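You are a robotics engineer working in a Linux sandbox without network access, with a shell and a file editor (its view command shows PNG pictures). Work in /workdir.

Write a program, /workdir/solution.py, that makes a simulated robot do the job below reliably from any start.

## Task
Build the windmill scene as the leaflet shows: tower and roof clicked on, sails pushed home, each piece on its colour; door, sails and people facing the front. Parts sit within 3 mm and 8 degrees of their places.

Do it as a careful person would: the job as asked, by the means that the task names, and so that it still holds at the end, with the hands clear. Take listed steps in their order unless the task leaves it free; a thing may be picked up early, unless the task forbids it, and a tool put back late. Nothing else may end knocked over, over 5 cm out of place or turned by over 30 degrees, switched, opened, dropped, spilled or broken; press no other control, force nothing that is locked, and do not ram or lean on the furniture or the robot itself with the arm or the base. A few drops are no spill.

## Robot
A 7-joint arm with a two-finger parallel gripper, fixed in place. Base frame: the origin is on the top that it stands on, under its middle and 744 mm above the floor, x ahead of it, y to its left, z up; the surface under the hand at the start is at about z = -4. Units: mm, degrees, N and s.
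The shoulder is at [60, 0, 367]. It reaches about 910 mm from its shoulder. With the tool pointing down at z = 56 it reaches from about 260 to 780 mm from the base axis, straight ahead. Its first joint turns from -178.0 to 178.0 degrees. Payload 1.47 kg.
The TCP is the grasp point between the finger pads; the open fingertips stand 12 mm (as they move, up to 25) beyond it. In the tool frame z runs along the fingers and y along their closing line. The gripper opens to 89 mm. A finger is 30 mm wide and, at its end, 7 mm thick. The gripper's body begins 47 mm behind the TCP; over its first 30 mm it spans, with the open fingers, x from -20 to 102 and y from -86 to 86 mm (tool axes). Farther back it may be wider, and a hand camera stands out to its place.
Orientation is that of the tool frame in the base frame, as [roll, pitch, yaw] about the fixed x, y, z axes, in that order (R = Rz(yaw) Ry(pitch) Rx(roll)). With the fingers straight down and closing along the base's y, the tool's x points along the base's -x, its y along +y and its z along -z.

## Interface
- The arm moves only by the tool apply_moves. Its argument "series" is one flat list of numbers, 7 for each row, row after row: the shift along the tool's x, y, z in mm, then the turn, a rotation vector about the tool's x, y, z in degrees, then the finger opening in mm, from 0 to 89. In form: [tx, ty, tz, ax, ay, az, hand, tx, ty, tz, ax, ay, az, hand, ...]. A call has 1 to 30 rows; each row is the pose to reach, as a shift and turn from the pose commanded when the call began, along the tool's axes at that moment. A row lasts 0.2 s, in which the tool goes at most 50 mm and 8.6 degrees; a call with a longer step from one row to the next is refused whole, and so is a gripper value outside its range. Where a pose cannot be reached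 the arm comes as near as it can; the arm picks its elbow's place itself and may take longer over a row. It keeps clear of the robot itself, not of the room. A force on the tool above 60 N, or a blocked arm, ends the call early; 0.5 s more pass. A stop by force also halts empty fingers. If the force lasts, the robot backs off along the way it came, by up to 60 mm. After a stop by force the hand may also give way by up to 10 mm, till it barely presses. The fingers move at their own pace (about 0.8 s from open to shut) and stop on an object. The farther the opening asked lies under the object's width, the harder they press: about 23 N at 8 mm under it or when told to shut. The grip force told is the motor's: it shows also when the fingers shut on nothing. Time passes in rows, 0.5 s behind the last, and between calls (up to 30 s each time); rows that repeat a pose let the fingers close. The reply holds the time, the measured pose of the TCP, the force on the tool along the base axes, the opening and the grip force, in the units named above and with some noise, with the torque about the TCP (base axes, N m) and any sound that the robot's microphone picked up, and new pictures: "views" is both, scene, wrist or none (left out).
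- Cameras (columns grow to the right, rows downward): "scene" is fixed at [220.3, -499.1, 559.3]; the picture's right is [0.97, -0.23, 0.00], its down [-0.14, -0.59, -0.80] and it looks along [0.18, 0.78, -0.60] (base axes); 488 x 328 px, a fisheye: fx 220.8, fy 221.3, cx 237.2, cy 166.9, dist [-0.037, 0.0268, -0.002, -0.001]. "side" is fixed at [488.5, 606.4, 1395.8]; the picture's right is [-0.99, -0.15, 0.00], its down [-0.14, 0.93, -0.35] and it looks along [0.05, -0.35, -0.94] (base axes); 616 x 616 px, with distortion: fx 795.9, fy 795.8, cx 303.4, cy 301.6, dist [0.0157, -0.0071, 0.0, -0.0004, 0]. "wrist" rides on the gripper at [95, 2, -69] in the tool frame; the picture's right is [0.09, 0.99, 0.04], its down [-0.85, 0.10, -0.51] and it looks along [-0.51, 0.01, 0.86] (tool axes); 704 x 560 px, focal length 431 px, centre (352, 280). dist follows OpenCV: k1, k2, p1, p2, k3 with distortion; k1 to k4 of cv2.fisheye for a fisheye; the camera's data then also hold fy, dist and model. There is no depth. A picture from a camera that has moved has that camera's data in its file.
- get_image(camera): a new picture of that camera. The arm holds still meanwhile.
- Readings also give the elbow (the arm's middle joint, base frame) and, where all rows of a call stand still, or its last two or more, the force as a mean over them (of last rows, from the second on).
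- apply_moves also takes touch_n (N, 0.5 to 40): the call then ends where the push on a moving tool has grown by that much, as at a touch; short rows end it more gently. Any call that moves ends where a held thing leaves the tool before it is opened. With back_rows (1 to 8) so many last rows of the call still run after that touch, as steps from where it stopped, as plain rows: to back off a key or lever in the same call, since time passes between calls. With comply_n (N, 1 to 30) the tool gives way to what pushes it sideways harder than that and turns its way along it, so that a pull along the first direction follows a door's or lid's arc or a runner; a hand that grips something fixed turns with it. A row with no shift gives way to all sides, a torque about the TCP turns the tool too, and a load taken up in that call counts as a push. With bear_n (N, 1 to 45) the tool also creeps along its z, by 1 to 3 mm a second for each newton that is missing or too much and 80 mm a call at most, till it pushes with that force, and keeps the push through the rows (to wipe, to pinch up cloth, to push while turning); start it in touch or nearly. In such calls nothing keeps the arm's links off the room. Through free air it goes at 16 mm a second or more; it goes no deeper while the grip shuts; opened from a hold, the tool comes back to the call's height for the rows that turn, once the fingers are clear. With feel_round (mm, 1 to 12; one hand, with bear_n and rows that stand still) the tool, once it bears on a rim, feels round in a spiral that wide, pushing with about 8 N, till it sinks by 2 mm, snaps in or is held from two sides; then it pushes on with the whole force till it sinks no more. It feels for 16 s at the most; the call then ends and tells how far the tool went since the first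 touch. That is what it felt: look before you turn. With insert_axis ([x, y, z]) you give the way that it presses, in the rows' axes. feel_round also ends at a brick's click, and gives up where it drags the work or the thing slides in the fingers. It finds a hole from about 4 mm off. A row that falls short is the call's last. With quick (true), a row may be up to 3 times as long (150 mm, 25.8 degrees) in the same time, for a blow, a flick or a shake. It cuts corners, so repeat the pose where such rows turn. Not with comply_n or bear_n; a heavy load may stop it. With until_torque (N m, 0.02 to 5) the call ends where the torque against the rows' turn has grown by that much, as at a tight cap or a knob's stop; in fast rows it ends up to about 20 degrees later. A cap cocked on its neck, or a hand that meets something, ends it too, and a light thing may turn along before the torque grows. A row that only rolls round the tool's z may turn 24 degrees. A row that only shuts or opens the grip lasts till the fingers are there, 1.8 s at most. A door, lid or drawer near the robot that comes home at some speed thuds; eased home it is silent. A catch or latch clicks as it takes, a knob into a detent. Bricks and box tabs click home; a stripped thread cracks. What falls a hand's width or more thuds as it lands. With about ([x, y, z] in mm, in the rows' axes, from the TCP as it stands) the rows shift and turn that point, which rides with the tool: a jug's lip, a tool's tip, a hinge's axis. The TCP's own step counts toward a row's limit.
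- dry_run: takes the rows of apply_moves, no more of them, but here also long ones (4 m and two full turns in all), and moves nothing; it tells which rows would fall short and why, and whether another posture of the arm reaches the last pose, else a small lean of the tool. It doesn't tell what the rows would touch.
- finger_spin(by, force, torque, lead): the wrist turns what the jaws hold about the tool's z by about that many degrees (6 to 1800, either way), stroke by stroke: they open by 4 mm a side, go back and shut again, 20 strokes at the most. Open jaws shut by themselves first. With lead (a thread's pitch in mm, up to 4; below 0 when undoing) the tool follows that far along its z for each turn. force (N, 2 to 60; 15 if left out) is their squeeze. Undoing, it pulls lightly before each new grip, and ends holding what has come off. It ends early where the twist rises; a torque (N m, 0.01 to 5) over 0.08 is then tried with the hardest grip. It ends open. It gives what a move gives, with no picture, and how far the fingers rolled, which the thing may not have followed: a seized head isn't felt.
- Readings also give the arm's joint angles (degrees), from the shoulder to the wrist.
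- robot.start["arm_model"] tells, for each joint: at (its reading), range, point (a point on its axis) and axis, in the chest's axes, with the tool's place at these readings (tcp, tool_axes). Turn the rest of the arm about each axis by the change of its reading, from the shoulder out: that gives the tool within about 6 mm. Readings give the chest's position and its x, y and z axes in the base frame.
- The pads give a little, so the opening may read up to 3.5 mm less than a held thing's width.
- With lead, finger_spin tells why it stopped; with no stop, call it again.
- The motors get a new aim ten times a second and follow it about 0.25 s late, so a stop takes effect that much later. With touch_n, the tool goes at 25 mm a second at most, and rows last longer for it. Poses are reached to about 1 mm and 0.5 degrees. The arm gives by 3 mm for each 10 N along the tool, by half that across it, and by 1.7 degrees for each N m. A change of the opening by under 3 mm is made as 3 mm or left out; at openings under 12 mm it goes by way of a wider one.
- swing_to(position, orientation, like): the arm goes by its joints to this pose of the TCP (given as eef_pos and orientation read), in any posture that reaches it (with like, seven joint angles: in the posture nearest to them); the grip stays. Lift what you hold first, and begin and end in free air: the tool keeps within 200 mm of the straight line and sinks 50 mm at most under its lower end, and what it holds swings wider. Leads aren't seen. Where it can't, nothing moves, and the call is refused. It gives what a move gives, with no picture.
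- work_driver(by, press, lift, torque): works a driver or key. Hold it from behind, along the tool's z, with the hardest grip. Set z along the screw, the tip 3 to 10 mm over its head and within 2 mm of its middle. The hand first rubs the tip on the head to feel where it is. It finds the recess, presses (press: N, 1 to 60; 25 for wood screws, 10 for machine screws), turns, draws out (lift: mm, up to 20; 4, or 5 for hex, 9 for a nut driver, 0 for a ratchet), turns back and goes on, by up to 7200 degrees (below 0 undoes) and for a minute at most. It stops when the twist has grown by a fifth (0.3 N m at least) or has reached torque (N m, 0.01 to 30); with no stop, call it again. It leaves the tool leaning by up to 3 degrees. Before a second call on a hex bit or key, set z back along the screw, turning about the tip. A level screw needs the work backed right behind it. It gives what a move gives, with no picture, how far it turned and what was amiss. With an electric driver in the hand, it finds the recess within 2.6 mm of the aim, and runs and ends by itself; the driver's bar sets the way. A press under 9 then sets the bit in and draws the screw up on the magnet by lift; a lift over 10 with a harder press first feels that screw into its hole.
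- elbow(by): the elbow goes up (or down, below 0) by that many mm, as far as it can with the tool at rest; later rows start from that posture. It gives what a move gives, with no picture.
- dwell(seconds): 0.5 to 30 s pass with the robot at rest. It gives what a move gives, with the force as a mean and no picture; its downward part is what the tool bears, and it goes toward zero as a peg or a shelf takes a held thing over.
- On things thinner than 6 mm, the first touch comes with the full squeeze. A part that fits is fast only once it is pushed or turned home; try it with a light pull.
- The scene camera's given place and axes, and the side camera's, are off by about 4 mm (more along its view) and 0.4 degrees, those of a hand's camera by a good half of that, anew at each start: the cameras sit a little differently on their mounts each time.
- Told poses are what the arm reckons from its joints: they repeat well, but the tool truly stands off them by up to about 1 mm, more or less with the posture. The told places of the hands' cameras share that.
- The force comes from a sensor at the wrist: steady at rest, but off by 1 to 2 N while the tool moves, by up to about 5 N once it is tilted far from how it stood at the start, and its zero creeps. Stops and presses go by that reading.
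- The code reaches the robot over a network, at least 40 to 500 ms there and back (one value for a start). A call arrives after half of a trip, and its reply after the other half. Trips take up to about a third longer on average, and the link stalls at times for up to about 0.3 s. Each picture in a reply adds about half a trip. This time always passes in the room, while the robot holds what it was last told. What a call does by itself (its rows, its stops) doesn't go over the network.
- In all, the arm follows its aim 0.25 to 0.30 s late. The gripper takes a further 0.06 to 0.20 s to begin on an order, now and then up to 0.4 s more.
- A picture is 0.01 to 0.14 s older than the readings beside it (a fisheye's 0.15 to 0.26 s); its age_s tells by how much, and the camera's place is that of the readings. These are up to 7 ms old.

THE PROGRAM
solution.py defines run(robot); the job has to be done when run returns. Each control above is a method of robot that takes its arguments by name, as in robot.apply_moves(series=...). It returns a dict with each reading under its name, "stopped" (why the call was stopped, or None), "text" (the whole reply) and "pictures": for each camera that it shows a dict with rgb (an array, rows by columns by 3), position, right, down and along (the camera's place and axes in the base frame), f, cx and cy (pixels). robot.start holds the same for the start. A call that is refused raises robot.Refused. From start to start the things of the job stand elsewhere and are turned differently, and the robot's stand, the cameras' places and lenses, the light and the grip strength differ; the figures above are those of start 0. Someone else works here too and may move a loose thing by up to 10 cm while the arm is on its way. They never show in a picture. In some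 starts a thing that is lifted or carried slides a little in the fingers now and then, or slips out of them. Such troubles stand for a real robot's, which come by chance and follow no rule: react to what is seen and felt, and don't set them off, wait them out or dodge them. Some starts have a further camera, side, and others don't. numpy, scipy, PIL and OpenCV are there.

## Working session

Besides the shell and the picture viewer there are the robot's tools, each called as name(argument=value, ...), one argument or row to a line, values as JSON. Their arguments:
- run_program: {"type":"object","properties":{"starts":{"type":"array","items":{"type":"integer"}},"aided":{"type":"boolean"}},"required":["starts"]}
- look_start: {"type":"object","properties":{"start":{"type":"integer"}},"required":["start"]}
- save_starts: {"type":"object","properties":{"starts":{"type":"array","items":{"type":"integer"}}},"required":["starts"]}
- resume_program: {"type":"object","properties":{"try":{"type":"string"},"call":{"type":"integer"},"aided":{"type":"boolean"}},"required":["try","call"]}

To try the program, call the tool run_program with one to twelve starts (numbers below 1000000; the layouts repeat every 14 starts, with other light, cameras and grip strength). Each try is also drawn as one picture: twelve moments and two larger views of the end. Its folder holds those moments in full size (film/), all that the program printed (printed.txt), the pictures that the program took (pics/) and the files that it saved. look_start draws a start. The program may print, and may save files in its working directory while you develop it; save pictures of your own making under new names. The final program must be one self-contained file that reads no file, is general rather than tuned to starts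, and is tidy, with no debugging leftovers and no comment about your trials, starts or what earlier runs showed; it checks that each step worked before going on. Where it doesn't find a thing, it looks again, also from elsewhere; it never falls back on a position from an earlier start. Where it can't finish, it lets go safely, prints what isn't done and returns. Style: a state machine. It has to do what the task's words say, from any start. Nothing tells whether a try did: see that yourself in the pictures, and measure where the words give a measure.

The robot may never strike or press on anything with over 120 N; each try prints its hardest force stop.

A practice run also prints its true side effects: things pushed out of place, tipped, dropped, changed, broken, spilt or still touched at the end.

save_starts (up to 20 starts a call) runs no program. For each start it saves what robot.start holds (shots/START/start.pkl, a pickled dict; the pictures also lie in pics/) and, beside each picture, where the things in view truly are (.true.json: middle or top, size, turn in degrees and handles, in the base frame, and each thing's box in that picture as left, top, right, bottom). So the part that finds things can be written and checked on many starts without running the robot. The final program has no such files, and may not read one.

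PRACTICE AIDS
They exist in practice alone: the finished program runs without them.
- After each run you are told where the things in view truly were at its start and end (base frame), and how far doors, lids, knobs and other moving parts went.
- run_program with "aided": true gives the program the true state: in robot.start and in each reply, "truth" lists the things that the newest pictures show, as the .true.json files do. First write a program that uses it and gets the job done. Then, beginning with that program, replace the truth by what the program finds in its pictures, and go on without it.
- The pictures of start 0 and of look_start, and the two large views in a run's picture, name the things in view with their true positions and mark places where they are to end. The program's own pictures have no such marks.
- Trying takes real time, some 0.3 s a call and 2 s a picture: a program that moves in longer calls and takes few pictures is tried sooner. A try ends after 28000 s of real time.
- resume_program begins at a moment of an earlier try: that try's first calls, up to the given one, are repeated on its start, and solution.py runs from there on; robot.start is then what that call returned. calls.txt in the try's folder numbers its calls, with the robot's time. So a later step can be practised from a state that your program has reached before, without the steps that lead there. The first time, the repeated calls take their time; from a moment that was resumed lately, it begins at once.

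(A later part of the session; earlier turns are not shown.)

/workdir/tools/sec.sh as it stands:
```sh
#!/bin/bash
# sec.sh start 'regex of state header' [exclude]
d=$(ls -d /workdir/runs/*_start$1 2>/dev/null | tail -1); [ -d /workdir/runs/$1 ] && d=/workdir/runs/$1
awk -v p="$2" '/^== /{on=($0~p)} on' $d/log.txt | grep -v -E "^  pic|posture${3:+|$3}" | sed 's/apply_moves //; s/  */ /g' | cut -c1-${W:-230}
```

```bash
cd /workdir && W=160 tools/sec.sh 84 '(PICK|SEAT|CHECK) sails' 'off |refit (hill|tower)' | head -64 | sed 's/call.*//'
```

```text
== PICK sails 
 grip cost 4.2 pitch 60 aside 13 h 32 spin 120 [ 42.3 70.6 -31.5 56.7 -48.2 27.6 -81.5]
 confirm_place sails 1 q 0.36 [-1.5 1.9 -0. ] [ 0. -0. 0.] ERR [-0.5 1.9 2.4] yaw -0.6 tilt 0.9/0
 218 [66.8 0. 37.2 0. 0. 0. 33.1] at [829.4, 289.6, 90.5] F [-0.64, 0.86, 0.72] w 33.3 
 gripped 20.5 20.6 of 21.1
== SEAT sails 
 measure_load sails 1 q 0.44 [-2.3 0.4 1.1] [-0. -0.9 0.4] ERR [-0.3 1.4 1.3] yaw 0.5 tilt 90.6/91
 refit roof 0 q 0.00 [ 0. -0. 0.] [ 0. 0. -0.] ERR [0.3 2.5 4.8] yaw 0.1 tilt 0.0/0
 227 [33. 0.4 14.8 0.4 -0.8 0.1 0. ] at [591.1, 212.7, 178.6] F [-0.69, 0.36, 0.02] w 20.5 
 measure_load sails 1 q 0.45 [-0.1 -0.1 0. ] [ 0. -0. -0.2] ERR [-0.5 0.8 0.7] yaw -0.0 tilt 89.6/90
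 refit roof 0 q 0.00 [0. 0. 0.] [ 0. 0. -0.] ERR [0.4 2.3 4.4] yaw 0.1 tilt 0.0/0
 229 [ 8.9 -0.3 5.2 -0.2 -0. -0.1 0. ] at [598.3, 205.9, 177.1] F [-0.73, 0.3, 0.23] w 20.5 
 230 [14. 0. 7.8 0. -0. 0. 0. ] at [602.9, 201.3, 176.9] F [-0.7, 0.9, -0.6] w 20.5 stopped in row 14: tou 
 231 [ 0. 0. 0. 0. -0. 0. 0.] at [602.5, 201.4, 177.4] F [-0.99, 0.77, -0.68] w 20.5 
 232 [-1.6 -0.4 -0.2 0. -0. 0. 0. ] at [602.3, 202.3, 177.7] F [-0.6, 0.5, 0.0] w 20.5 
 233 [14. 0. 7.8 0. -0. 0. 0. ] at [603.8, 201.1, 176.6] F [-1.3, 0.7, -0.1] w 20.5 stopped in row 6: touc 
 234 [-0. 0. -0. 0. -0. 0. 0.] at [603.7, 201.1, 176.5] F [-0.88, 0.6, -0.09] w 20.5 
 235 [-1.5 -0.5 -0.3 0. -0. 0. 0. ] at [602.5, 202.0, 176.4] F [-0.5, 0.3, 0.5] w 20.5 
 236 [14. 0. 7.8 0. -0. 0. 0. ] at [604.2, 201.2, 175.8] F [-1.3, 0.2, 0.6] w 20.5 stopped in row 7: touc 
 237 [ 0. 0. 0. 0. -0. 0. 0.] at [604.2, 201.4, 175.9] F [-1.49, 0.47, 0.25] w 20.5 
 238 [-1.5 0.6 -0.4 0. -0. 0. 0. ] at [602.7, 201.3, 176.9] F [-0.6, 0.4, 0.4] w 20.5 
 239 [14. 0. 7.8 0. -0. 0. 0. ] at [603.9, 200.6, 176.1] F [-0.7, 0.6, 0.3] w 20.5 stopped in row 6: touc 
 240 [-8.2 -0. -4.6 0. -0. 0. 0. ] at [597.1, 206.7, 176.6] F [-0.7, 0.4, 0.3] w 20.5 
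 241 [-6.3 0.3 -5.1 0. -0. 0. 0. ] at [592.2, 212.2, 177.7] F [-0.93, 0.41, 0.33] w 20.5 
 measure_load sails 1 q 0.44 [-0. 0.1 -0. ] [0. 0.1 0. ] ERR [-0.4 1.1 0.7] yaw -0.1 tilt 89.5/89
 refit roof 0 q 0.00 [ 0. -0. 0.] [ 0. 0. -0.] ERR [0.2 1.9 4.1] yaw 0.1 tilt 0.0/0
 243 [8.5 0.3 5.3 0. 0.1 0. 0. ] at [598.4, 205.3, 177.5] F [-0.89, 0.65, 0.42] w 20.5 
 244 [14. 0. 7.8 0. 0. -0. 0. ] at [602.9, 201.0, 176.8] F [-0.9, 0.9, -0.3] w 20.5 stopped in row 13: tou 
 245 [-0. -0. 0. 0. -0. -0. 0.] at [602.9, 201.1, 176.8] F [-0.87, 0.6, 0.2] w 20.5 
 246 [-1.5 -0.2 -0.3 0. -0. -0. 0. ] at [601.7, 201.8, 176.8] F [-0.7, 0.4, 0.3] w 20.5 
 247 [14. 0. 7.8 0. -0. -0. 0. ] at [604.1, 200.0, 176.4] F [-0.8, 0.5, -0.1] w 20.5 stopped in row 8: touc 
 248 [ 0. -0. 0. 0. -0. -0. 0.] at [603.7, 200.4, 176.9] F [-1.07, 0.85, -0.53] w 20.5 
 249 [-1.6 -0.4 -0.2 0. -0. -0. 0. ] at [602.8, 201.1, 176.7] F [-0.7, 0.7, 0.3] w 20.5 
 250 [14. 0. 7.8 0. -0. -0. 0. ] at [613.9, 190.3, 176.0] F [-0.9, 0.5, 0.5] w 20.5 
 251 [14. 0. 7.8 0. -0. -0. 0. ] at [625.5, 178.6, 175.6] F [-1.0, 0.4, 0.4] w 20.5 
 252 [11.8 0. 6.6 0. -0. -0. 0. ] at [630.3, 173.9, 175.5] F [-1.1, 0.8, 0.7] w 20.5 stopped in row 14: tou 
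 253 [ 0. 0. 0. 0. -0. -0. 0.] at [630.3, 173.9, 175.4] F [-1.07, 0.65, 0.56] w 20.5 
 254 [-1.2 0.4 -0.8 0. -0. -0. 0. ] at [629.0, 174.7, 176.2] F [-0.7, 0.4, -0.3] w 20.5 
 255 [ 7.2 0. 4. 0. -0. -0. 0. ] at [629.9, 174.0, 175.9] F [-1.1, 1.0, 0.2] w 20.5 stopped in row 6: touc 
 256 [-0. -0. -0. 0. -0. -0. 0.] at [629.9, 174.0, 175.9] F [-1.15, 0.65, 0.43] w 20.5 
 257 [-0.1 -0.1 0.2 0. -0. -0. 0. ] at [629.9, 174.0, 175.9] F [-1.05, 0.44, 0.44] w 20.5 
 258 [-0.1 -0.1 0.2 0. -0. -0. 0. ] at [629.9, 174.0, 175.9] F [-1.02, 0.37, 0.44] w 20.5 
 259 [-0.1 -0.1 0.2 0. -0. -0. 0. ] at [629.9, 174.0, 175.9] F [-0.97, 0.38, 0.46] w 20.5 
 260 [-0.1 -0.1 0.2 0. -0. -0. 0. ] at [629.9, 174.0, 175.9] F [-0.99, 0.4, 0.42] w 20.5 
 261 [-0.1 -0.1 0.2 0. -0. -0. 0. ] at [630.1, 173.9, 175.1] F [-0.98, 0.55, 1.54] w 20.5 
 262 [ 0. 0. 0. 0. -0. -0. 33.1] at [630.1, 173.9, 175.1] F [-0.84, 0.37, 0.84] w 33.3 
 263 [-79.8 0.1 -43.6 -0.2 0.7 -0. 33.1] at [565.3, 236.9, 175.8] F [-0.8, 0.0, 0.5] w 33.3 
== CHECK sails 
 refit roof 2 q 0.75 [0.2 0.2 0.4] [-0. 0. 0.] ERR [0.7 0.4 3.4] yaw 0.1 tilt 0.0/0
 measure_seated sails 2 True 0.49 ERR [1.5 1. 2.8] yaw 0.4 tilt 91.8/92
 SITS sails True [-0.1 -0.9 0. ] [ 1.8 0.3 -0.1]
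== CHECK sails 
 refit roof 2 q 0.59 [-0.1 0.3 -0.5] [-0. 0. 0.] ERR [0.6 0.9 3.8] yaw 9.6 tilt 0.0/0
 measure_seated sails 2 False 0.24 ERR [-1.6 -2. 3.1] yaw 10.0 tilt 91.8/92
 LOST sails check
SETBACK check: the sails is not in its place
== PICK sails 
 grip cost 3.0 pitch 60 aside 13 h 32 spin 90 [ 35.9 20.1 -11.8 108.1 -37. 46.3 94.5]
 confirm_place sails 1 q 0.58 [-0.9 -0.4 0. ] [ 0. 0. -0.] ERR [0.6 1. 3.1] yaw 0.5 tilt 92.1/92
 658 [-40.6 0.5 64.8 -0. -0. 0. 33.1] at [623.1, 167.8, 174.5] F [-0.72, 0.36, 1.37] w 33.3 
 gripped 20.5 21.2 of 21.1
 660 [ 14.3 -0.2 -22.9 -0. -0. 0. 0. ] at [623.4, 168.1, 202.2] F [-0.7, 0.5, 0.7] w 20.5 pop
 661 [ 33.8 -1.3 -53.2 0. 0. -0. 0. ] at [624.0, 168.5, 264.0] F [-0.7, 0.7, 0.9] w 20.5 thud
== SEAT sails 
```

```bash
cd /workdir/tools && for r in 019 020 021; do for d in ../runs/${r}_*; do s=${d##*start}; echo -n "$s:$(awk '/^== /{on=($0~"SEAT sails")} on' $d/log.txt | grep -m2 '^  pic' | tail -1 | awk '{print $2}') n$(awk '/^== /{on=($0~"SEAT sails")} on' $d/log.txt | grep -c 'stopped') $(awk '/^== /{on=($0~"SEAT sails")} on' $d/log.txt | grep -m2 'refit roof' | tail -1| awk '{print $3,$5}') $(awk '/^== /{on=($0~"PICK sails")} on' $d/log.txt | grep -m1 'grip cost' | awk '{print "p"$5}') | "; done; echo; done
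```

```text
58:59 n37 2 0.53 p-75 | 59:66 n3 2 0.63 p-45 | 60:66 n7 1 0.50 p45 | 61:65 n6 0 0.00 p-75 | 62:48 n7 2 0.58 p-60 | 63:68 n24 1 0.61 p45 | 64:62 n10 1 0.57 p60 | 65: n0   | 
66:46 n3 1 0.64 p45 | 67:45 n5 2 0.53 p-75 | 68:46 n2 2 0.58 p45 | 69:46 n3 2 0.58 p45 | 70:46 n4 1 0.56 p60 | 71:61 n2 0 0.00 p-45 | 72:46 n8 0 0.00 p-75 | 79:48 n4 1 0.59 p45 | 
73:48 n2 2 0.56 p-45 | 74:45 n2 1 0.63 p45 | 75:46 n13 1 0.28 p-75 | 76:47 n2 2 0.64 p-60 | 77:62 n4 1 0.67 p45 | 78:46 n2 1 0.68 p60 | 83:47 n2 1 0.72 p45 | 84:59 n37 0 0.00 p60 | 
```

```bash
cd /workdir && wc -l src/*.py && cat src/60_job.py
```

```text
   120 src/00_head.py
    50 src/05_paint.py
   167 src/10_shape.py
   164 src/15_kit.py
   208 src/20_view.py
   380 src/30_scene.py
   171 src/40_body.py
   226 src/45_arm.py
    77 src/50_eye.py
    45 src/55_grip.py
   419 src/60_job.py
  2027 total

# ---------------------------------------------------------------- the job

TRIES = 8                               # how often a part is gone for before it is given up
NEAR_ENOUGH, TRUE_ENOUGH = 2.6, 5.0     # how far a seated part may be seen from its place, in mm and degrees
RESTING, FAINT_TOUCH, LIGHT_TOUCH, HARDEST_PRESS = 1.3, 1.5, 3, 50      # forces in N
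NUDGES = [(0, 0), (0, 0), (1.8, 0), (-1.8, 0), (0, 1.5), (0, -1.5), (3.6, 0), (-3.6, 0)]
SLIPS = lattice((-6, 6, 3), (0, 0, 1), (-15, 3, 3), (0, 0, 1), (-30, 30, 6), (0, 0, 1))


class State(Enum):
    MAP = auto()        # survey the table and measure the hill
    CHOOSE = auto()     # take up the next part in the leaflet's order
    SEARCH = auto()     # find what is not where it was
    INSPECT = auto()    # look closely at how the part stands
    PICK = auto()
    PARK = auto()       # stand it on the table, to be gripped anew
    SEAT = auto()
    CHECK = auto()      # look closely at how it sits
    PRESS = auto()
    TRIM = auto()       # turn the seated sails true
    REVIEW = auto()     # look over the whole scene
    RECOVER = auto()
    FINISH = auto()
    DONE = auto()


class Builder:
    """The state machine.  Each state is the method of its name, and gives the next state."""

    def __init__(self, robot):
        self.arm, self.scene = Arm(robot), Scene(Camera(robot.start))
        self.eye = Eye(self.arm, self.scene)
        self.random = np.random.default_rng(0)
        self.part = self.way_out = self.parking = None
        self.visits, self.unfound = Counter(), set()

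    def run(self):
        state = State.MAP
        while state is not State.DONE:
            self.visits[state] += 1
            try:
                state = getattr(self, state.name.lower())()
            except Setback as setback:
                print(f"{state.name.lower()}: {setback}")
                state = State.RECOVER if self.visits[State.RECOVER] < 40 else State.FINISH

    def map(self):
        arm, scene, start = self.arm, self.scene, origin(pose_in(self.arm.robot.start))
        if self.visits[State.MAP] > 3:
            return State.FINISH
        outward = (origin(arm.pose) - arm.chain.shoulder) * [1, 1, 0]
        arm.move_by((400 - arm.pose[2, 3]) * Z - unit(outward) * max(0, norm(outward) - 380))
        views = self.eye.survey(13 * (self.visits[State.MAP] - 1))
        scene.camera.balance(views, start)
        scene.hill.set_loose(scene.find_hill(views))
        if scene.measure_hill(views, (16, 8, 4, 2)) < FOUND:
            scene.hill.pose = None
            raise Setback("the hill was not found")
        scene.map_table(views)
        scene.lay_out_parts()
        scene.search(scene.parts[0], views)
        scene.camera.learn_cast(views, scene.known())
        for part in scene.parts:
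            scene.search(part, views)
        scene.map_clutter(views)
        close = []
        for outlook in (OVERHEAD, ACROSS, ACROSS, DETAIL, DETAIL):
            close += self.eye.look(scene.hill.middle, scene.hill, outlook, close)
        scene.measure_hill(close, (10, 5, 3, 2))
        scene.lay_out_parts()
        return State.CHOOSE

    def choose(self):
        if not self.scene.parts:
            return State.MAP
        wanted = [part for part in self.scene.parts if not part.done and part.tries < TRIES
                  and (part.host.done or part.host is self.scene.hill)]
        if not wanted:
            return State.REVIEW
        self.part = wanted[0]
        self.part.tries += 1
        if self.part.lost or self.scene.lost() - self.unfound:
            return State.SEARCH
        return State.CHECK if self.part.seated else State.INSPECT

    def search(self):
        scene, hill = self.scene, self.scene.hill
        views = self.eye.survey(self.random.uniform(-15, 15))
        if views:
            scene.search_hill(views)
        for part in scene.parts:
            if part.lost and not part.seated:
                scene.search(part, views)
            if part.lost:
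                place, close = hill.middle if part.pose is None else part.middle, []
                for outlook in (OVERHEAD, OVERHEAD, ACROSS, ACROSS):
                    close += self.eye.look(place, part, outlook, close)
                if not (part.seated and scene.measure_seated(part, close)):
                    scene.search(part, close + views * part.seated)
        self.unfound = scene.lost()
        scene.map_clutter(views)
        return State.CHOOSE

    def inspect(self):
        scene, part, views = self.scene, self.part, []
        place, standing = part.middle, tilt_of(part.pose) < 15
        side = bearing(rotate(part.pose, -Y if standing else Z)) if part.kind.marks else None
        for _ in range(2):
            views += self.look_at(part, views, None if views else side)
        if not scene.search(part, views) or norm(part.middle - place) > 25:
            part.lose()
            return State.CHOOSE
        part.front_seen = not part.kind.marks or self.seek_front(part, views)
        return State.PICK

    def seek_front(self, part, views):
        """Adds views from round a standing part till one faces its front.  Tells whether that was seen."""
        side = None
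        for _ in range(4 if tilt_of(part.pose) < 15 else 0):
            side = yaw_of(part.pose) - 90 if self.scene.find_front(part, views) else None
            sides = np.array([bearing(origin(view.pose) - part.middle) for view in views])
            if side is not None and abs(wrap(sides - side)).min() < 55:
                break
            views += self.look_at(part, views, side)
        return side is not None

    def look_at(self, part, earlier, side):
        views = self.eye.look(part.middle, part, CLOSE, earlier, side)
        if part.lost:
            raise Setback(f"the {part.name} is no longer where it was")
        return views

    def pick(self):
        arm, scene, part, kind = self.arm, self.scene, self.part, self.part.kind
        lift = rotate(scene.goal(part), STANDOFF * Z) if part.seated else STANDOFF * Z
        grip, after = self.plan_pick(lift)
        arm.narrow_fingers(kind.width + PLAY)
        self.come_to(shift(lift) @ part.pose @ grip.pose, grip.joints)
        arm.set_fingers(kind.width + PLAY)
        self.confirm_place(self.eye.snap())
        arm.reach(shift(0.85 * lift) @ part.pose @ grip.pose)
        arm.reach(part.pose @ grip.pose, CAREFUL, touch=6)
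        arm.set_fingers(0)
        if abs(arm.width + 1 - kind.width) > 7:
            arm.set_fingers(kind.width + PLAY)
            raise Setback(f"the fingers did not close on the {part.name}")
        held = inverse(arm.pose) @ part.pose
        arm.load = Load(shift(-carry(held, kind.middle)[1] * Y) @ held, kind.boxes, arm.width)
        part.set_loose(None)
        arm.move_by(0.3 * lift, CAREFUL)
        self.withdraw()
        return after

    def plan_pick(self, lift):
        """A grip for the part, and whether it goes straight to its seat with it or is first stood on the table."""
        scene, part = self.scene, self.part
        direct = Grip(np.inf, None, None)
        if part.front_seen:
            direct = choose_grip(self.arm, scene, part, lift, scene.goal(part), part.kind.period, self.random)
        if direct.cost < (np.inf if part.tries > 1 else 12):
            return direct, State.SEAT
        self.parking = shift(scene.parking_place(part.middle))
        detour = choose_grip(self.arm, scene, part, lift, self.parking, ROUND, self.random)
        if min(direct.cost, detour.cost) == np.inf:
            raise Setback(f"there is no room to grip the {part.name}")
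        return (direct, State.SEAT) if direct.cost < detour.cost + 4 else (detour, State.PARK)

    def confirm_place(self, view):
        """A last look before gripping."""
        part = self.part
        if not part.lost:
            pose, quality = sight(part.shape, self.scene.unhidden([view], part, part.middle), part.pose,
                                  shift(part.middle), [2, 2, FIXED, FIXED, FIXED, FIXED], (8, 4, 2))
            if quality > CONFIRMED and norm(origin(pose) - origin(part.pose)) < 3.5:
                part.pose = pose
                return
        raise Setback(f"the {part.name} is no longer where it was")

    def come_to(self, standoff, joints):
        if not self.arm.travel(standoff, joints, self.scene.obstacles()):
            raise Setback("there is no clear way for the arm")
        self.way_out = standoff

    def bring_over(self, goals, axis, dislike=0):
        """Carries the held part to the standoff of the handiest of some goals, and gives that one."""
        arm, lift = self.arm, STANDOFF * axis
        tools = goals @ inverse(arm.load.pose)
        joints, cost = arm.appraise(tools, lift, self.scene.obstacles(), self.part.kind.width + PLAY)
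        best = np.argmin(cost + leaning(tools) + dislike)
        if cost[best] == np.inf:
            raise Setback(f"the {self.part.name} can't be put down as it is held")
        self.come_to(shift(lift) @ tools[best], joints[best])
        return goals[best]

    def measure_load(self, view, spread):
        """Finds how the part sits in the fingers.  The spread goes across the pads, between them and along its axis."""
        kind, load = self.part.kind, self.arm.load
        pose = view.tool @ load.pose
        pinch = pose @ shift(kind.middle) @ turn(Z, bearing(load.pose[1, :3]) + 90)
        found = sight(kind.shape, [view], pose, pinch, spread, (8, 4, 2))
        if found.quality < FOUND:
            slipped = twisted(pose, SLIPS, pinch)
            guess = slipped[resemblance(kind.shape, [view], slipped).argmax()]
            other = sight(kind.shape, [view], guess, pinch, [3, 1, 3, 1, 4, 4], (12, 8, 4, 2))
            if other.quality > 1.25 * max(found.quality, CONFIRMED):
                found = other
        if found.quality > CONFIRMED:
            self.arm.load = load._replace(pose=inverse(view.tool) @ found.pose)

    def park(self):
        arm, scene, kind = self.arm, self.scene, self.part.kind
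        self.measure_load(self.eye.snap(), kind.slack)
        place, self.parking = self.parking, None
        if place is None:
            place = shift(scene.parking_place(origin(arm.pose) + self.random.normal(0, 100, 3)))
        hanging = turn(X, 180) @ arm.load.pose
        hanging = shift([*-carry(hanging, kind.middle)[:2], -carry(hanging, kind.hull)[:, 2].min()]) @ hanging
        standing = place @ turn(Z, yaw_of(scene.hill.pose) + SPINS)
        goal = self.bring_over(np.vstack([standing, standing @ hanging]), Z, np.r_[abs(wrap(SPINS)) / 90, 50 + 0 * SPINS])
        if arm.slide(shift(40 * Z) @ goal @ inverse(arm.load.pose), CAREFUL, 2, LIGHT_TOUCH):
            arm.move_by(-55 * Z, CREEP, touch=LIGHT_TOUCH)
        self.let_go()
        return State.CHOOSE

    def let_go(self):
        arm, part = self.arm, self.part
        part.pose, arm.load = arm.pose @ arm.load.pose, None
        arm.set_fingers(part.kind.width + PLAY)
        self.withdraw()

    def withdraw(self):
        if self.way_out is not None:
            way_out, self.way_out = self.way_out, None
            if not self.arm.slide(way_out):
                self.arm.slide(way_out)

    def seat(self):
        arm, scene, part, kind = self.arm, self.scene, self.part, self.part.kind
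        self.bring_over(part.alike(scene.goal(part)), self.axis())
        views, clicks = self.take_aim([]), arm.clicks
        for nudge in NUDGES:
            arm.reach(self.aim(kind.sunk + 14))
            self.take_aim(views)
            arm.reach(self.aim(kind.sunk + 4, nudge), CAREFUL)
            views, free_force = [], arm.force
            if self.lower_in(free_force) if self.axis()[2] > 0.5 else self.push_in(free_force):
                break
            arm.move_by((kind.sunk + 6 - min(self.shortfall(), kind.sunk)) * self.axis(), CAREFUL)
        else:
            scene.hill.lose()
            raise Setback(f"the {part.name} does not go in")
        part.seated, part.clicked = True, arm.clicks > clicks
        arm.relax(self.axis(), free_force + RESTING * Z)
        self.let_go()
        return State.CHECK

    def lower_in(self, free_force):
        """Lowers the held part into its seat, feeling round if it meets the rim.  Tells whether it went in."""
        arm, sunk = self.arm, self.part.kind.sunk
        limit = min(sunk / 2 + 0.3, 6)
        for _ in range(2):
            if self.shortfall() > limit and (arm.force - free_force)[2] < FAINT_TOUCH:
                arm.move_by(-(self.shortfall() + 5) * Z, CREEP, touch=LIGHT_TOUCH)
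        if self.shortfall() > limit:
            arm.feel_round(-Z, LIGHT_TOUCH)
        if self.shortfall() < limit:
            return True
        arm.load = arm.load._replace(pose=arm.load.pose @ shift(np.clip(sunk - self.shortfall(), -3, 3) * Z))
        self.measure_load(self.eye.snap(), [2, 1, FIXED, FIXED, 2, 2])
        return False

    def push_in(self, free_force):
        """Pushes the held part level into its seat, so lightly that the hill stays put.  Tells whether it went home."""
        arm, stuck = self.arm, 0
        for _ in range(16):
            before = self.shortfall()
            free = arm.move_by(-min(before + 7, 16) * self.axis(), CREEP / 2, touch=FAINT_TOUCH)
            stuck = stuck + 1 if before - self.shortfall() < 2.8 else 0
            if self.shortfall() < -5 or stuck > (0 if self.shortfall() < 5 else 2):
                break
            if not free:
                arm.pause()
                aside = arm.give_way(self.axis(), free_force)
                arm.move_by(0.7 * aside / max(norm(aside), 0.06) + 1.5 * self.axis(), rest=1)
        return self.shortfall() < 5

    def axis(self):
        """The way out of the part's seat."""
        return rotate(self.scene.goal(self.part), Z)

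    def aim(self, clearance, nudge=(0, 0)):
        """The tool's pose that holds the part so far short of its place, nudged across and between the pads."""
        load = self.arm.load
        between = unit(load.pose[1, :3] * [1, 1, 0])
        offset = clearance * Z + nudge[0] * np.cross(between, Z) + nudge[1] * between
        return self.scene.goal(self.part, self.arm.pose @ load.pose) @ shift(offset) @ inverse(load.pose)

    def shortfall(self):
        """How far the held part still has to go into its seat."""
        return (origin(self.arm.pose) - origin(self.aim(0))) @ self.axis()

    def take_aim(self, earlier):
        """Measures the held part and its seat in a new picture.  Gives the views of the seat."""
        view = self.eye.snap()
        self.measure_load(view, self.part.kind.slack)
        views = earlier + [view.behind([(self.part.kind.shape, view.tool @ self.arm.load.pose)])]
        self.confirm_host(self.part.host, views)
        return views

    def confirm_host(self, host, views):
        if not self.scene.refit(host, views):
            self.scene.hill.lose()
            raise Setback("the hill is no longer where it was")

    def check(self):
        part, views = self.part, []
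        front = yaw_of(self.scene.hill.pose) - 90
        for _ in range(2):
            views += self.look_at(part, views, None if part.kind.period == ROUND else front)
        self.confirm_host(part.host, views)
        if not self.scene.measure_seated(part, views):
            part.lose()
            raise Setback(f"the {part.name} is not in its place")
        if part.kind.marks and not part.clicked:
            self.seek_front(part, views)
        if not self.scene.sits_well(part, NEAR_ENOUGH, TRUE_ENOUGH) and not part.clicked and part.tries < TRIES:
            part.tries, part.front_seen = part.tries + 1, True
            return State.TRIM if part.kind.spins and self.scene.sits_well(part, NEAR_ENOUGH, 90) else State.PICK
        if part.kind.press and not part.clicked:
            return State.PRESS
        part.done = True
        return State.CHOOSE

    def press(self):
        arm, part = self.arm, self.part
        height, opening = part.kind.press
        pitches = np.repeat(PITCHES[3:-3], len(SPINS))
        tools = upright(part.pose) @ np.vstack([pinches(height, pitch, 13 * np.sign(pitch), opening) for pitch in PITCHES[3:-3]])
        joints, cost = arm.appraise(tools, 50 * Z, self.scene.obstacles(part), opening)
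        best = np.argmin(cost + abs(pitches) / 2 + abs(joints - arm.joints).max(1) / 150)
        if cost[best] == np.inf:
            raise Setback(f"there is no room to press the {part.name}")
        arm.narrow_fingers(opening)
        self.come_to(shift(50 * Z) @ tools[best], joints[best])
        arm.set_fingers(opening)
        self.confirm_host(part, [self.eye.snap()])
        arm.reach(shift(12 * Z) @ tools[best])
        free_force, clicks = arm.force, arm.clicks
        arm.move_by(-24 * Z, CREEP, touch=LIGHT_TOUCH)
        for _ in range(22):
            if arm.clicks > clicks or (arm.force - free_force)[2] > HARDEST_PRESS:
                break
            if not arm.move_by(arm.give_way(Z, free_force) - 2 * Z, rest=1):
                break
        part.clicked = arm.clicks > clicks
        self.withdraw()
        if not part.clicked:
            raise Setback(f"the {part.name} did not click")
        return State.CHECK

    def trim(self):
        arm, scene, part = self.arm, self.scene, self.part
        true = part.pose @ turn(Z, -yaw_of(inverse(scene.goal(part, part.pose)) @ part.pose))
        rim, rim_now = (carry(pose, part.shape.edges.middle) for pose in (true, part.pose))
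        corner = rim[np.where(rim_now[:, 2] > rim[:, 2], rim[:, 2], -np.inf).argmax()]
        ends, askew = shift(corner) @ pinches(0, 0, 0, 0), part.pose @ inverse(true)
        joints, cost = arm.appraise(askew @ ends, rotate(askew, 50 * Z), scene.obstacles(part), 0)
        best = np.argmin(cost + abs(joints - arm.joints).max(1) / 150)
        if cost[best] == np.inf:
            return State.PICK
        arm.narrow_fingers(0)
        self.come_to(askew @ shift(50 * Z) @ ends[best], joints[best])
        self.confirm_host(part.host, [self.eye.snap()])
        arm.reach(askew @ shift(8 * Z) @ ends[best])
        arm.slide(ends[best], CREEP, 2, LIGHT_TOUCH)
        self.withdraw()
        part.pose = true
        return State.CHECK

    def review(self):
        scene, views = self.scene, []
        front = yaw_of(scene.hill.pose) - 90
        for outlook, side in ((ACROSS, front - 40), (ACROSS, front + 40), (OVERHEAD, front), (ACROSS, front + 180)):
            views += self.eye.look(scene.hill.middle + 50 * Z, scene.hill, outlook, views, side)
        self.confirm_host(scene.hill, views)
        for part in scene.parts:
            if part.done and not (scene.measure_seated(part, views) and scene.sits_well(part, 3, 6)):
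                part.done = self.visits[State.REVIEW] > 2
        again = any(not part.done and part.tries < TRIES for part in scene.parts) and self.visits[State.REVIEW] < 3
        return State.CHOOSE if again else State.FINISH

    def recover(self):
        arm = self.arm
        if arm.load and not arm.holds():
            arm.load, self.part.pose = None, shift([*origin(arm.pose)[:2], self.scene.ground(origin(arm.pose))])
            self.part.lose()
            arm.set_fingers(self.part.kind.width + PLAY)
        self.withdraw()
        return State.PARK if arm.load else State.CHOOSE

    def finish(self):
        arm = self.arm
        try:
            if arm.load:
                arm.move_by((self.scene.table - arm.pose[2, 3]) * Z, CAREFUL, touch=LIGHT_TOUCH)
                self.way_out = shift(STANDOFF * Z) @ arm.pose
                self.let_go()
            joints = np.array([arm.joints[0], -30, 0, 110, 0, 70, 0])
            arm.travel(arm.chain.poses(joints[None])[0], joints, self.scene.obstacles())
        except Setback as setback:
            print(f"finish: {setback}")
        undone = [part.name for part in self.scene.parts or [self.scene.hill] if not part.done]
        print(f"Not done: {', '.join(undone)}." if undone else "The scene is built.")
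        return State.DONE


def run(robot):
    Builder(robot).run()
```

```bash
cd /workdir && cat src/50_eye.py src/45_arm.py
```

```text
# ---------------------------------------------------------------- looking

Outlook = namedtuple("Outlook", "distances elevations")
CLOSE = Outlook((180, 260), (32, 56))
OVERHEAD = Outlook((260, 320), (60, 84))
ACROSS = Outlook((270, 330), (35, 47))
DETAIL = Outlook((170, 210), (50, 70))


def survey_poses(shoulder, offset):
    """Two arcs of tool poses high over the table: one looks inward, the other outward."""
    arcs = [(azimuth, 400, 10, 0) for azimuth in range(-100, 101, 40)]
    arcs += [(azimuth, 470, 0, 150) for azimuth in range(95, -116, -30)]
    azimuth, radius, tilt, spin = np.transpose(arcs)
    return (shift([*shoulder[:2], 380]) @ turn(Z, azimuth + offset) @ shift(np.outer(radius, X))
            @ turn(Y, -tilt) @ turn(X, 180) @ turn(Z, spin))


def viewpoints(target, outlook):
    """Camera poses that look at a place from all round."""
    azimuth, elevation, distance, roll = lattice((0, 340, 20), (*outlook.elevations, 12), (*outlook.distances, 40),
                                                 (-90, 210, 60)).T
    return shift(target) @ turn(Z, azimuth) @ turn(Y, -90 - elevation) @ shift(np.outer(-distance, Z)) @ turn(Z, roll)


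def blocked(ways, points):
    """Which lines of sight from the origin pass close by any of the points."""
    points = np.float32(points[norm(points) < 220][::3])
    along = points @ np.float32(unit(ways)).T
    return ((along > 12) & (dot(points, points)[:, None] - along ** 2 < 14 ** 2)).any(0)


class Eye:
    """Carries the wrist camera to where it sees what is asked for."""

    def __init__(self, arm, scene):
        self.arm, self.scene = arm, scene

    def snap(self):
        view = View(self.scene.camera, self.arm.robot.get_image(camera="wrist")["pictures"]["wrist"], self.arm.width)
        if self.scene.parts:
            self.scene.watch(view)
        return view

    def survey(self, offset):
        """Views of the whole table."""
        arm, obstacles, views = self.arm, self.scene.obstacles(), []
        poses = survey_poses(arm.chain.shoulder, offset)
        for pose, joints, cost in zip(poses, *arm.appraise(poses, 0 * Z, obstacles, WIDE_OPEN, 15)):
            if cost < np.inf and arm.travel(pose, joints, obstacles):
                arm.set_fingers(WIDE_OPEN)
                views.append(self.snap())
        return views

    def look(self, target, part, outlook, earlier, side=None):
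        """A list with one more view of a place, unlike the earlier ones and if possible from the given side; or none."""
        arm, obstacles = self.arm, self.scene.obstacles()
        eyes = viewpoints(target, outlook)
        tools, ways = eyes @ inverse(self.scene.camera.mount), origin(eyes) - target
        dislike = leaning(tools) + norm(ways) / 80 + 8 * blocked(ways, self.scene.points(part) - target)
        for view in earlier:
            dislike += 9 * np.exp(-(angle_between(ways, origin(view.pose) - target) / 45) ** 2)
        if side is not None:
            dislike += abs(wrap(bearing(ways) - side)) / 15
        if outlook is CLOSE:
            dislike -= angle_between(ways, Z) / 12
        joints, cost = np.zeros((len(tools), 7)), np.full(len(tools), np.inf)
        for some in np.array_split(np.argsort(dislike), 12):
            if dislike[some[0]] + 2 < cost.min():
                joints[some], effort = arm.appraise(tools[some], 0 * Z, obstacles, WIDE_OPEN, 20)
                cost[some] = dislike[some] + effort + abs(joints[some] - arm.joints).max(1) / 150
        for best in np.argsort(cost)[:8]:
            if cost[best] < np.inf and arm.travel(tools[best], joints[best], obstacles):
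                arm.set_fingers(WIDE_OPEN)
                return [self.snap()]
        return []

# ---------------------------------------------------------------- moving

BRISK, CAREFUL, CREEP = 120, 25, 6      # speeds in mm a second
ROW_TIME = 0.2
SIDE_GIVE = 0.2                         # mm that the arm gives for each newton across the tool
ROUTE_GAP, LOWEST_CRUISE = 22, 125
CRUISE_HEIGHTS = np.array([145, 250, 350])
DRAWN_IN = [(-20, 132), (-3, 106), (2, 118)]     # second and fourth joint of postures with the hand high and near
LEVERS = [14, 14, 9, 11, 5, 5, 2]       # mm that a degree of each joint can move the hand

Load = namedtuple("Load", "pose boxes width")       # a held part, in the tool's frame


class Setback(Exception):
    """A step did not work out; the robot has to look again."""


def crowding(gaps, least):
    """What it costs to come so near to things: nothing when far off, and no end under the least gap."""
    return np.where(gaps < least, np.inf, 2.5 * least ** 1.5 * (1 / np.maximum(gaps, least) - 1 / FAR))


def leaning(tools):
    """What it costs to hold the hand other than straight down."""
    return ((180 - tilt_of(tools)) / 40) ** 2


class Arm:
    """Moves the robot, and keeps its latest readings."""

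    def __init__(self, robot):
        self.robot, self.chain = robot, Chain(robot.start)
        self.opening, self.load, self.clicks = WIDE_OPEN, None, 0
        self.read(robot.start)
        self.aim = self.pose

    def read(self, reading):
        self.pose, self.joints = pose_in(reading), np.array(reading["joint angles"], float)
        self.width, self.squeeze = reading["grip_width"], reading["gripper_force"]
        self.force = np.array(reading.get("mean force", reading["contact_force"]), float)
        self.stopped = reading["stopped"]
        self.clicks += "snap" in str(reading.get("heard"))
        if self.load and (self.width < max(self.load.width - 8, 2) or "left the tool" in str(self.stopped)):
            self.aim = self.pose
            raise Setback("the part slipped from the fingers")

    def holds(self):
        """Whether the load is still between the fingers after a moment's rest."""
        self.load = self.load._replace(width=self.robot.dwell(seconds=1)["grip_width"])
        return self.load.width > 4

    def slide(self, goal, speed=BRISK, rest=0, touch=None):
        """Moves the tool straight to a pose.  Tells whether it got there without being stopped."""
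        start, way = self.aim, inverse(self.aim) @ goal
        whole = np.r_[origin(way), turn_of(way)]
        count = int(np.ceil(max(min(norm(whole[:3]) / speed / ROW_TIME, 30 - rest), norm(whole[3:]) / 8, 1)))
        rows = [np.r_[whole * min(row / count, 1), self.opening] for row in range(1, count + rest + 1)]
        guard = {"touch_n": touch} if touch else {}
        self.read(self.robot.apply_moves(series=np.ravel(rows).tolist(), **guard))
        if self.stopped and "row's line" in self.stopped:
            got = origin(inverse(start) @ self.pose) @ whole[:3] / max(whole[:3] @ whole[:3], 1e-9)
            self.aim = start @ shift(got * whole[:3]) @ turn(whole[3:], np.clip(got, 0, 1))
        else:
            self.aim = self.pose if self.stopped else goal
        return not self.stopped

    def move_by(self, offset, speed=BRISK, rest=0, touch=None):
        return self.slide(shift(offset) @ self.aim, speed, rest, touch)

    def reach(self, goal, speed=BRISK, touch=None):
        """Moves the tool straight to a pose through what should be free air."""
        if not self.slide(goal, speed, 2, touch):
            raise Setback(f"the way was not free: {self.stopped}")

    def feel_round(self, direction, force):
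        """Rubs what is held round on a rim till it sinks in."""
        self.read(self.robot.apply_moves(series=[0, 0, 0, 0, 0, 0, self.opening] * 2, bear_n=force, feel_round=3,
                                         insert_axis=rotate(inverse(self.aim), direction).tolist()))
        self.aim = self.pose

    def give_way(self, axis, force):
        """The shift that brings the force on the tool, across an axis, toward the given one."""
        push = self.force - force
        return SIDE_GIVE * (push - axis * (push @ axis))

    def pause(self):
        """Holds still for a steady reading of the force."""
        self.slide(self.aim, rest=2)

    def relax(self, axis, force):
        """Gives way a little across an axis, till the force on the tool is about the given one."""
        start = origin(self.aim)
        self.pause()
        for _ in range(10):
            step = self.give_way(axis, force)
            if norm(step) < 0.1 or norm(origin(self.aim) - start) > 1.6:
                break
            self.move_by(step, rest=2)

    def set_fingers(self, opening):
        if opening != self.opening:
            self.opening = opening
            self.slide(self.aim, rest=1)

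    def narrow_fingers(self, opening):
        """Brings empty fingers to this opening at the most."""
        before = self.opening
        self.set_fingers(min(before, opening))
        if self.width > opening + 3.5:
            self.set_fingers(before)
            raise Setback("something is between the fingers")

    def swing(self, joints, goal=None, splits=5):
        """Turns the joints straight to a posture.  A way that is too long to be predictable, or is refused, is halved."""
        pose = self.chain.poses(joints[None])[0] if goal is None else goal
        if abs(joints - self.joints)[:6].max() < 60 and self.swing_to(pose, joints):
            return
        if splits:
            self.swing((self.joints + joints) / 2, None, splits - 1)
            self.swing(joints, goal, splits - 1)
        elif norm(origin(pose) - origin(self.aim)) < 60 and norm(turn_of(inverse(self.aim) @ pose)) < 30:
            self.reach(pose)
        else:
            raise Setback("the arm finds no way")

    def swing_to(self, pose, joints):
        """Tells whether the robot took the order."""
        angles = Rotation.from_matrix(pose[:3, :3]).as_euler("xyz", degrees=True)
        try:
            self.read(self.robot.swing_to(position=origin(pose).tolist(), orientation=angles.tolist(), like=joints.tolist()))
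        except self.robot.Refused:
            return False
        self.aim = self.pose if self.stopped else pose
        if self.stopped:
            raise Setback(self.stopped)
        return True

    def appraise(self, poses, lift, obstacles, opening, spare=0):
        """The postures from which to come straight to some poses from a lift away, and what each would cost.

        Where room to spare is asked for, nothing may stand between the fingers either.
        """
        way = shift(np.outer([0, 0.2, 0.5, 1] if lift.any() else [0], lift))[:, None] @ poses
        joints, cost = np.zeros((len(poses), 7)), np.zeros(len(poses))
        for boxes, least in ((finger_boxes(opening) + finger_boxes(0) * (spare > 0), 2), (HAND, 4)):
            gaps = obstacles.gaps(way.reshape(-1, 4, 4), boxes).reshape(len(way), -1)
            cost += crowding(gaps.min(0), max(least, spare))
        free = np.isfinite(cost)
        if free.any():
            low, low_strain = self.chain.solve(poses[free])
            joints[free], high_strain = self.chain.solve(way[-1, free], low, 6)
            gaps = np.minimum(self.chain.gaps(low, obstacles), self.chain.gaps(joints[free], obstacles))
            cost[free] += np.maximum(low_strain, high_strain) + crowding(gaps, max(8, spare))
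        return joints, cost

    def gaps(self, joints, obstacles):
        """How near the arm, the hand or its load come to anything in each posture."""
        poses = self.chain.poses(joints)
        return np.min([self.chain.gaps(joints, obstacles),
                       *(obstacles.gaps(poses @ frame, boxes) for frame, boxes in self.solids())], 0)

    def solids(self):
        return [(np.eye(4), HAND + finger_boxes(self.width))] + ([self.load[:2]] if self.load else [])

    def heights(self, poses):
        """How low the hand or its load reach in each pose."""
        return np.min([lowest(poses @ frame, boxes) for frame, boxes in self.solids()], 0)

    def waypoints(self, ends, table):
        """Postures that a route may pass: above each of its ends, and with the arm drawn in."""
        postures = []
        for end, pose in zip(ends, self.chain.poses(ends)):
            rises = table + CRUISE_HEIGHTS - self.heights(pose[None])
            inward = -unit((origin(pose) - self.chain.shoulder) * [1, 1, 0])
            goals = shift([max(rise, 10) * (Z + share * inward) for rise in rises for share in (0, 0.7, -0.5)]) @ pose
            above, strain = self.chain.solve(goals, np.tile(end, (len(goals), 1)))
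            postures += list(above[strain < 15])
        for (first, *_, last), (second, fourth) in product(np.linspace(*ends, 3), DRAWN_IN):
            postures.append([np.clip(first, -100, 75), second, 0, fourth, 0, 180 - fourth - second, last])
        return postures

    def route_to(self, joints, obstacles):
        """The postures on the shortest clear way to a posture, or None.  Only near its ends may it pass low or close."""
        ends = np.array([self.joints, joints])
        end_poses, end_gaps = self.chain.poses(ends), self.gaps(ends, obstacles)

        def clear(postures):
            poses = self.chain.poses(postures)
            away = origin(poses)[:, None] - origin(end_poses)
            floor = np.min(self.heights(end_poses) - 25 + norm(away[..., :2]), 1)
            least = np.min(np.minimum(0.6 * end_gaps, end_gaps - 1) + 0.08 * norm(away), 1)
            fine = self.heights(poses) > np.minimum(floor, obstacles.table + LOWEST_CRUISE)
            if fine.any():
                fine[fine] = self.gaps(postures[fine], obstacles) > np.minimum(least[fine], ROUTE_GAP)
            return fine

        nodes = np.array(self.waypoints(ends, obstacles.table))
        nodes = np.vstack([ends, nodes[clear(nodes)]])
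        lengths = norm((nodes[:, None] - nodes) * LEVERS)
        costs, tested = lengths + 100, set()
        while True:
            onward, legs = dijkstra(costs, indices=1, return_predecessors=True)[1], []
            if onward[0] < 0:
                return None
            while not legs or legs[-1][1] != 1:
                start = legs[-1][1] if legs else 0
                legs.append((start, onward[start]))
            for a, b in sorted(set(legs) - tested, key=lambda leg: -lengths[leg]):
                way = np.linspace(nodes[a], nodes[b], 3 + int(lengths[a, b] / 14))
                if not (clear(way[1::6]).all() and clear(way).all()):
                    costs[a, b] = costs[b, a] = np.inf
                    break
                tested.add((a, b))
            else:
                return [nodes[b] for _, b in legs]

    def travel(self, goal, joints, obstacles):
        """Takes the tool to a pose in the given posture.  Tells whether there was a clear way."""
        route = self.route_to(joints, obstacles)
        if route is None:
            return False
        for posture in route[:-1]:
            self.swing(posture)
        self.swing(joints, goal)
        return True
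```

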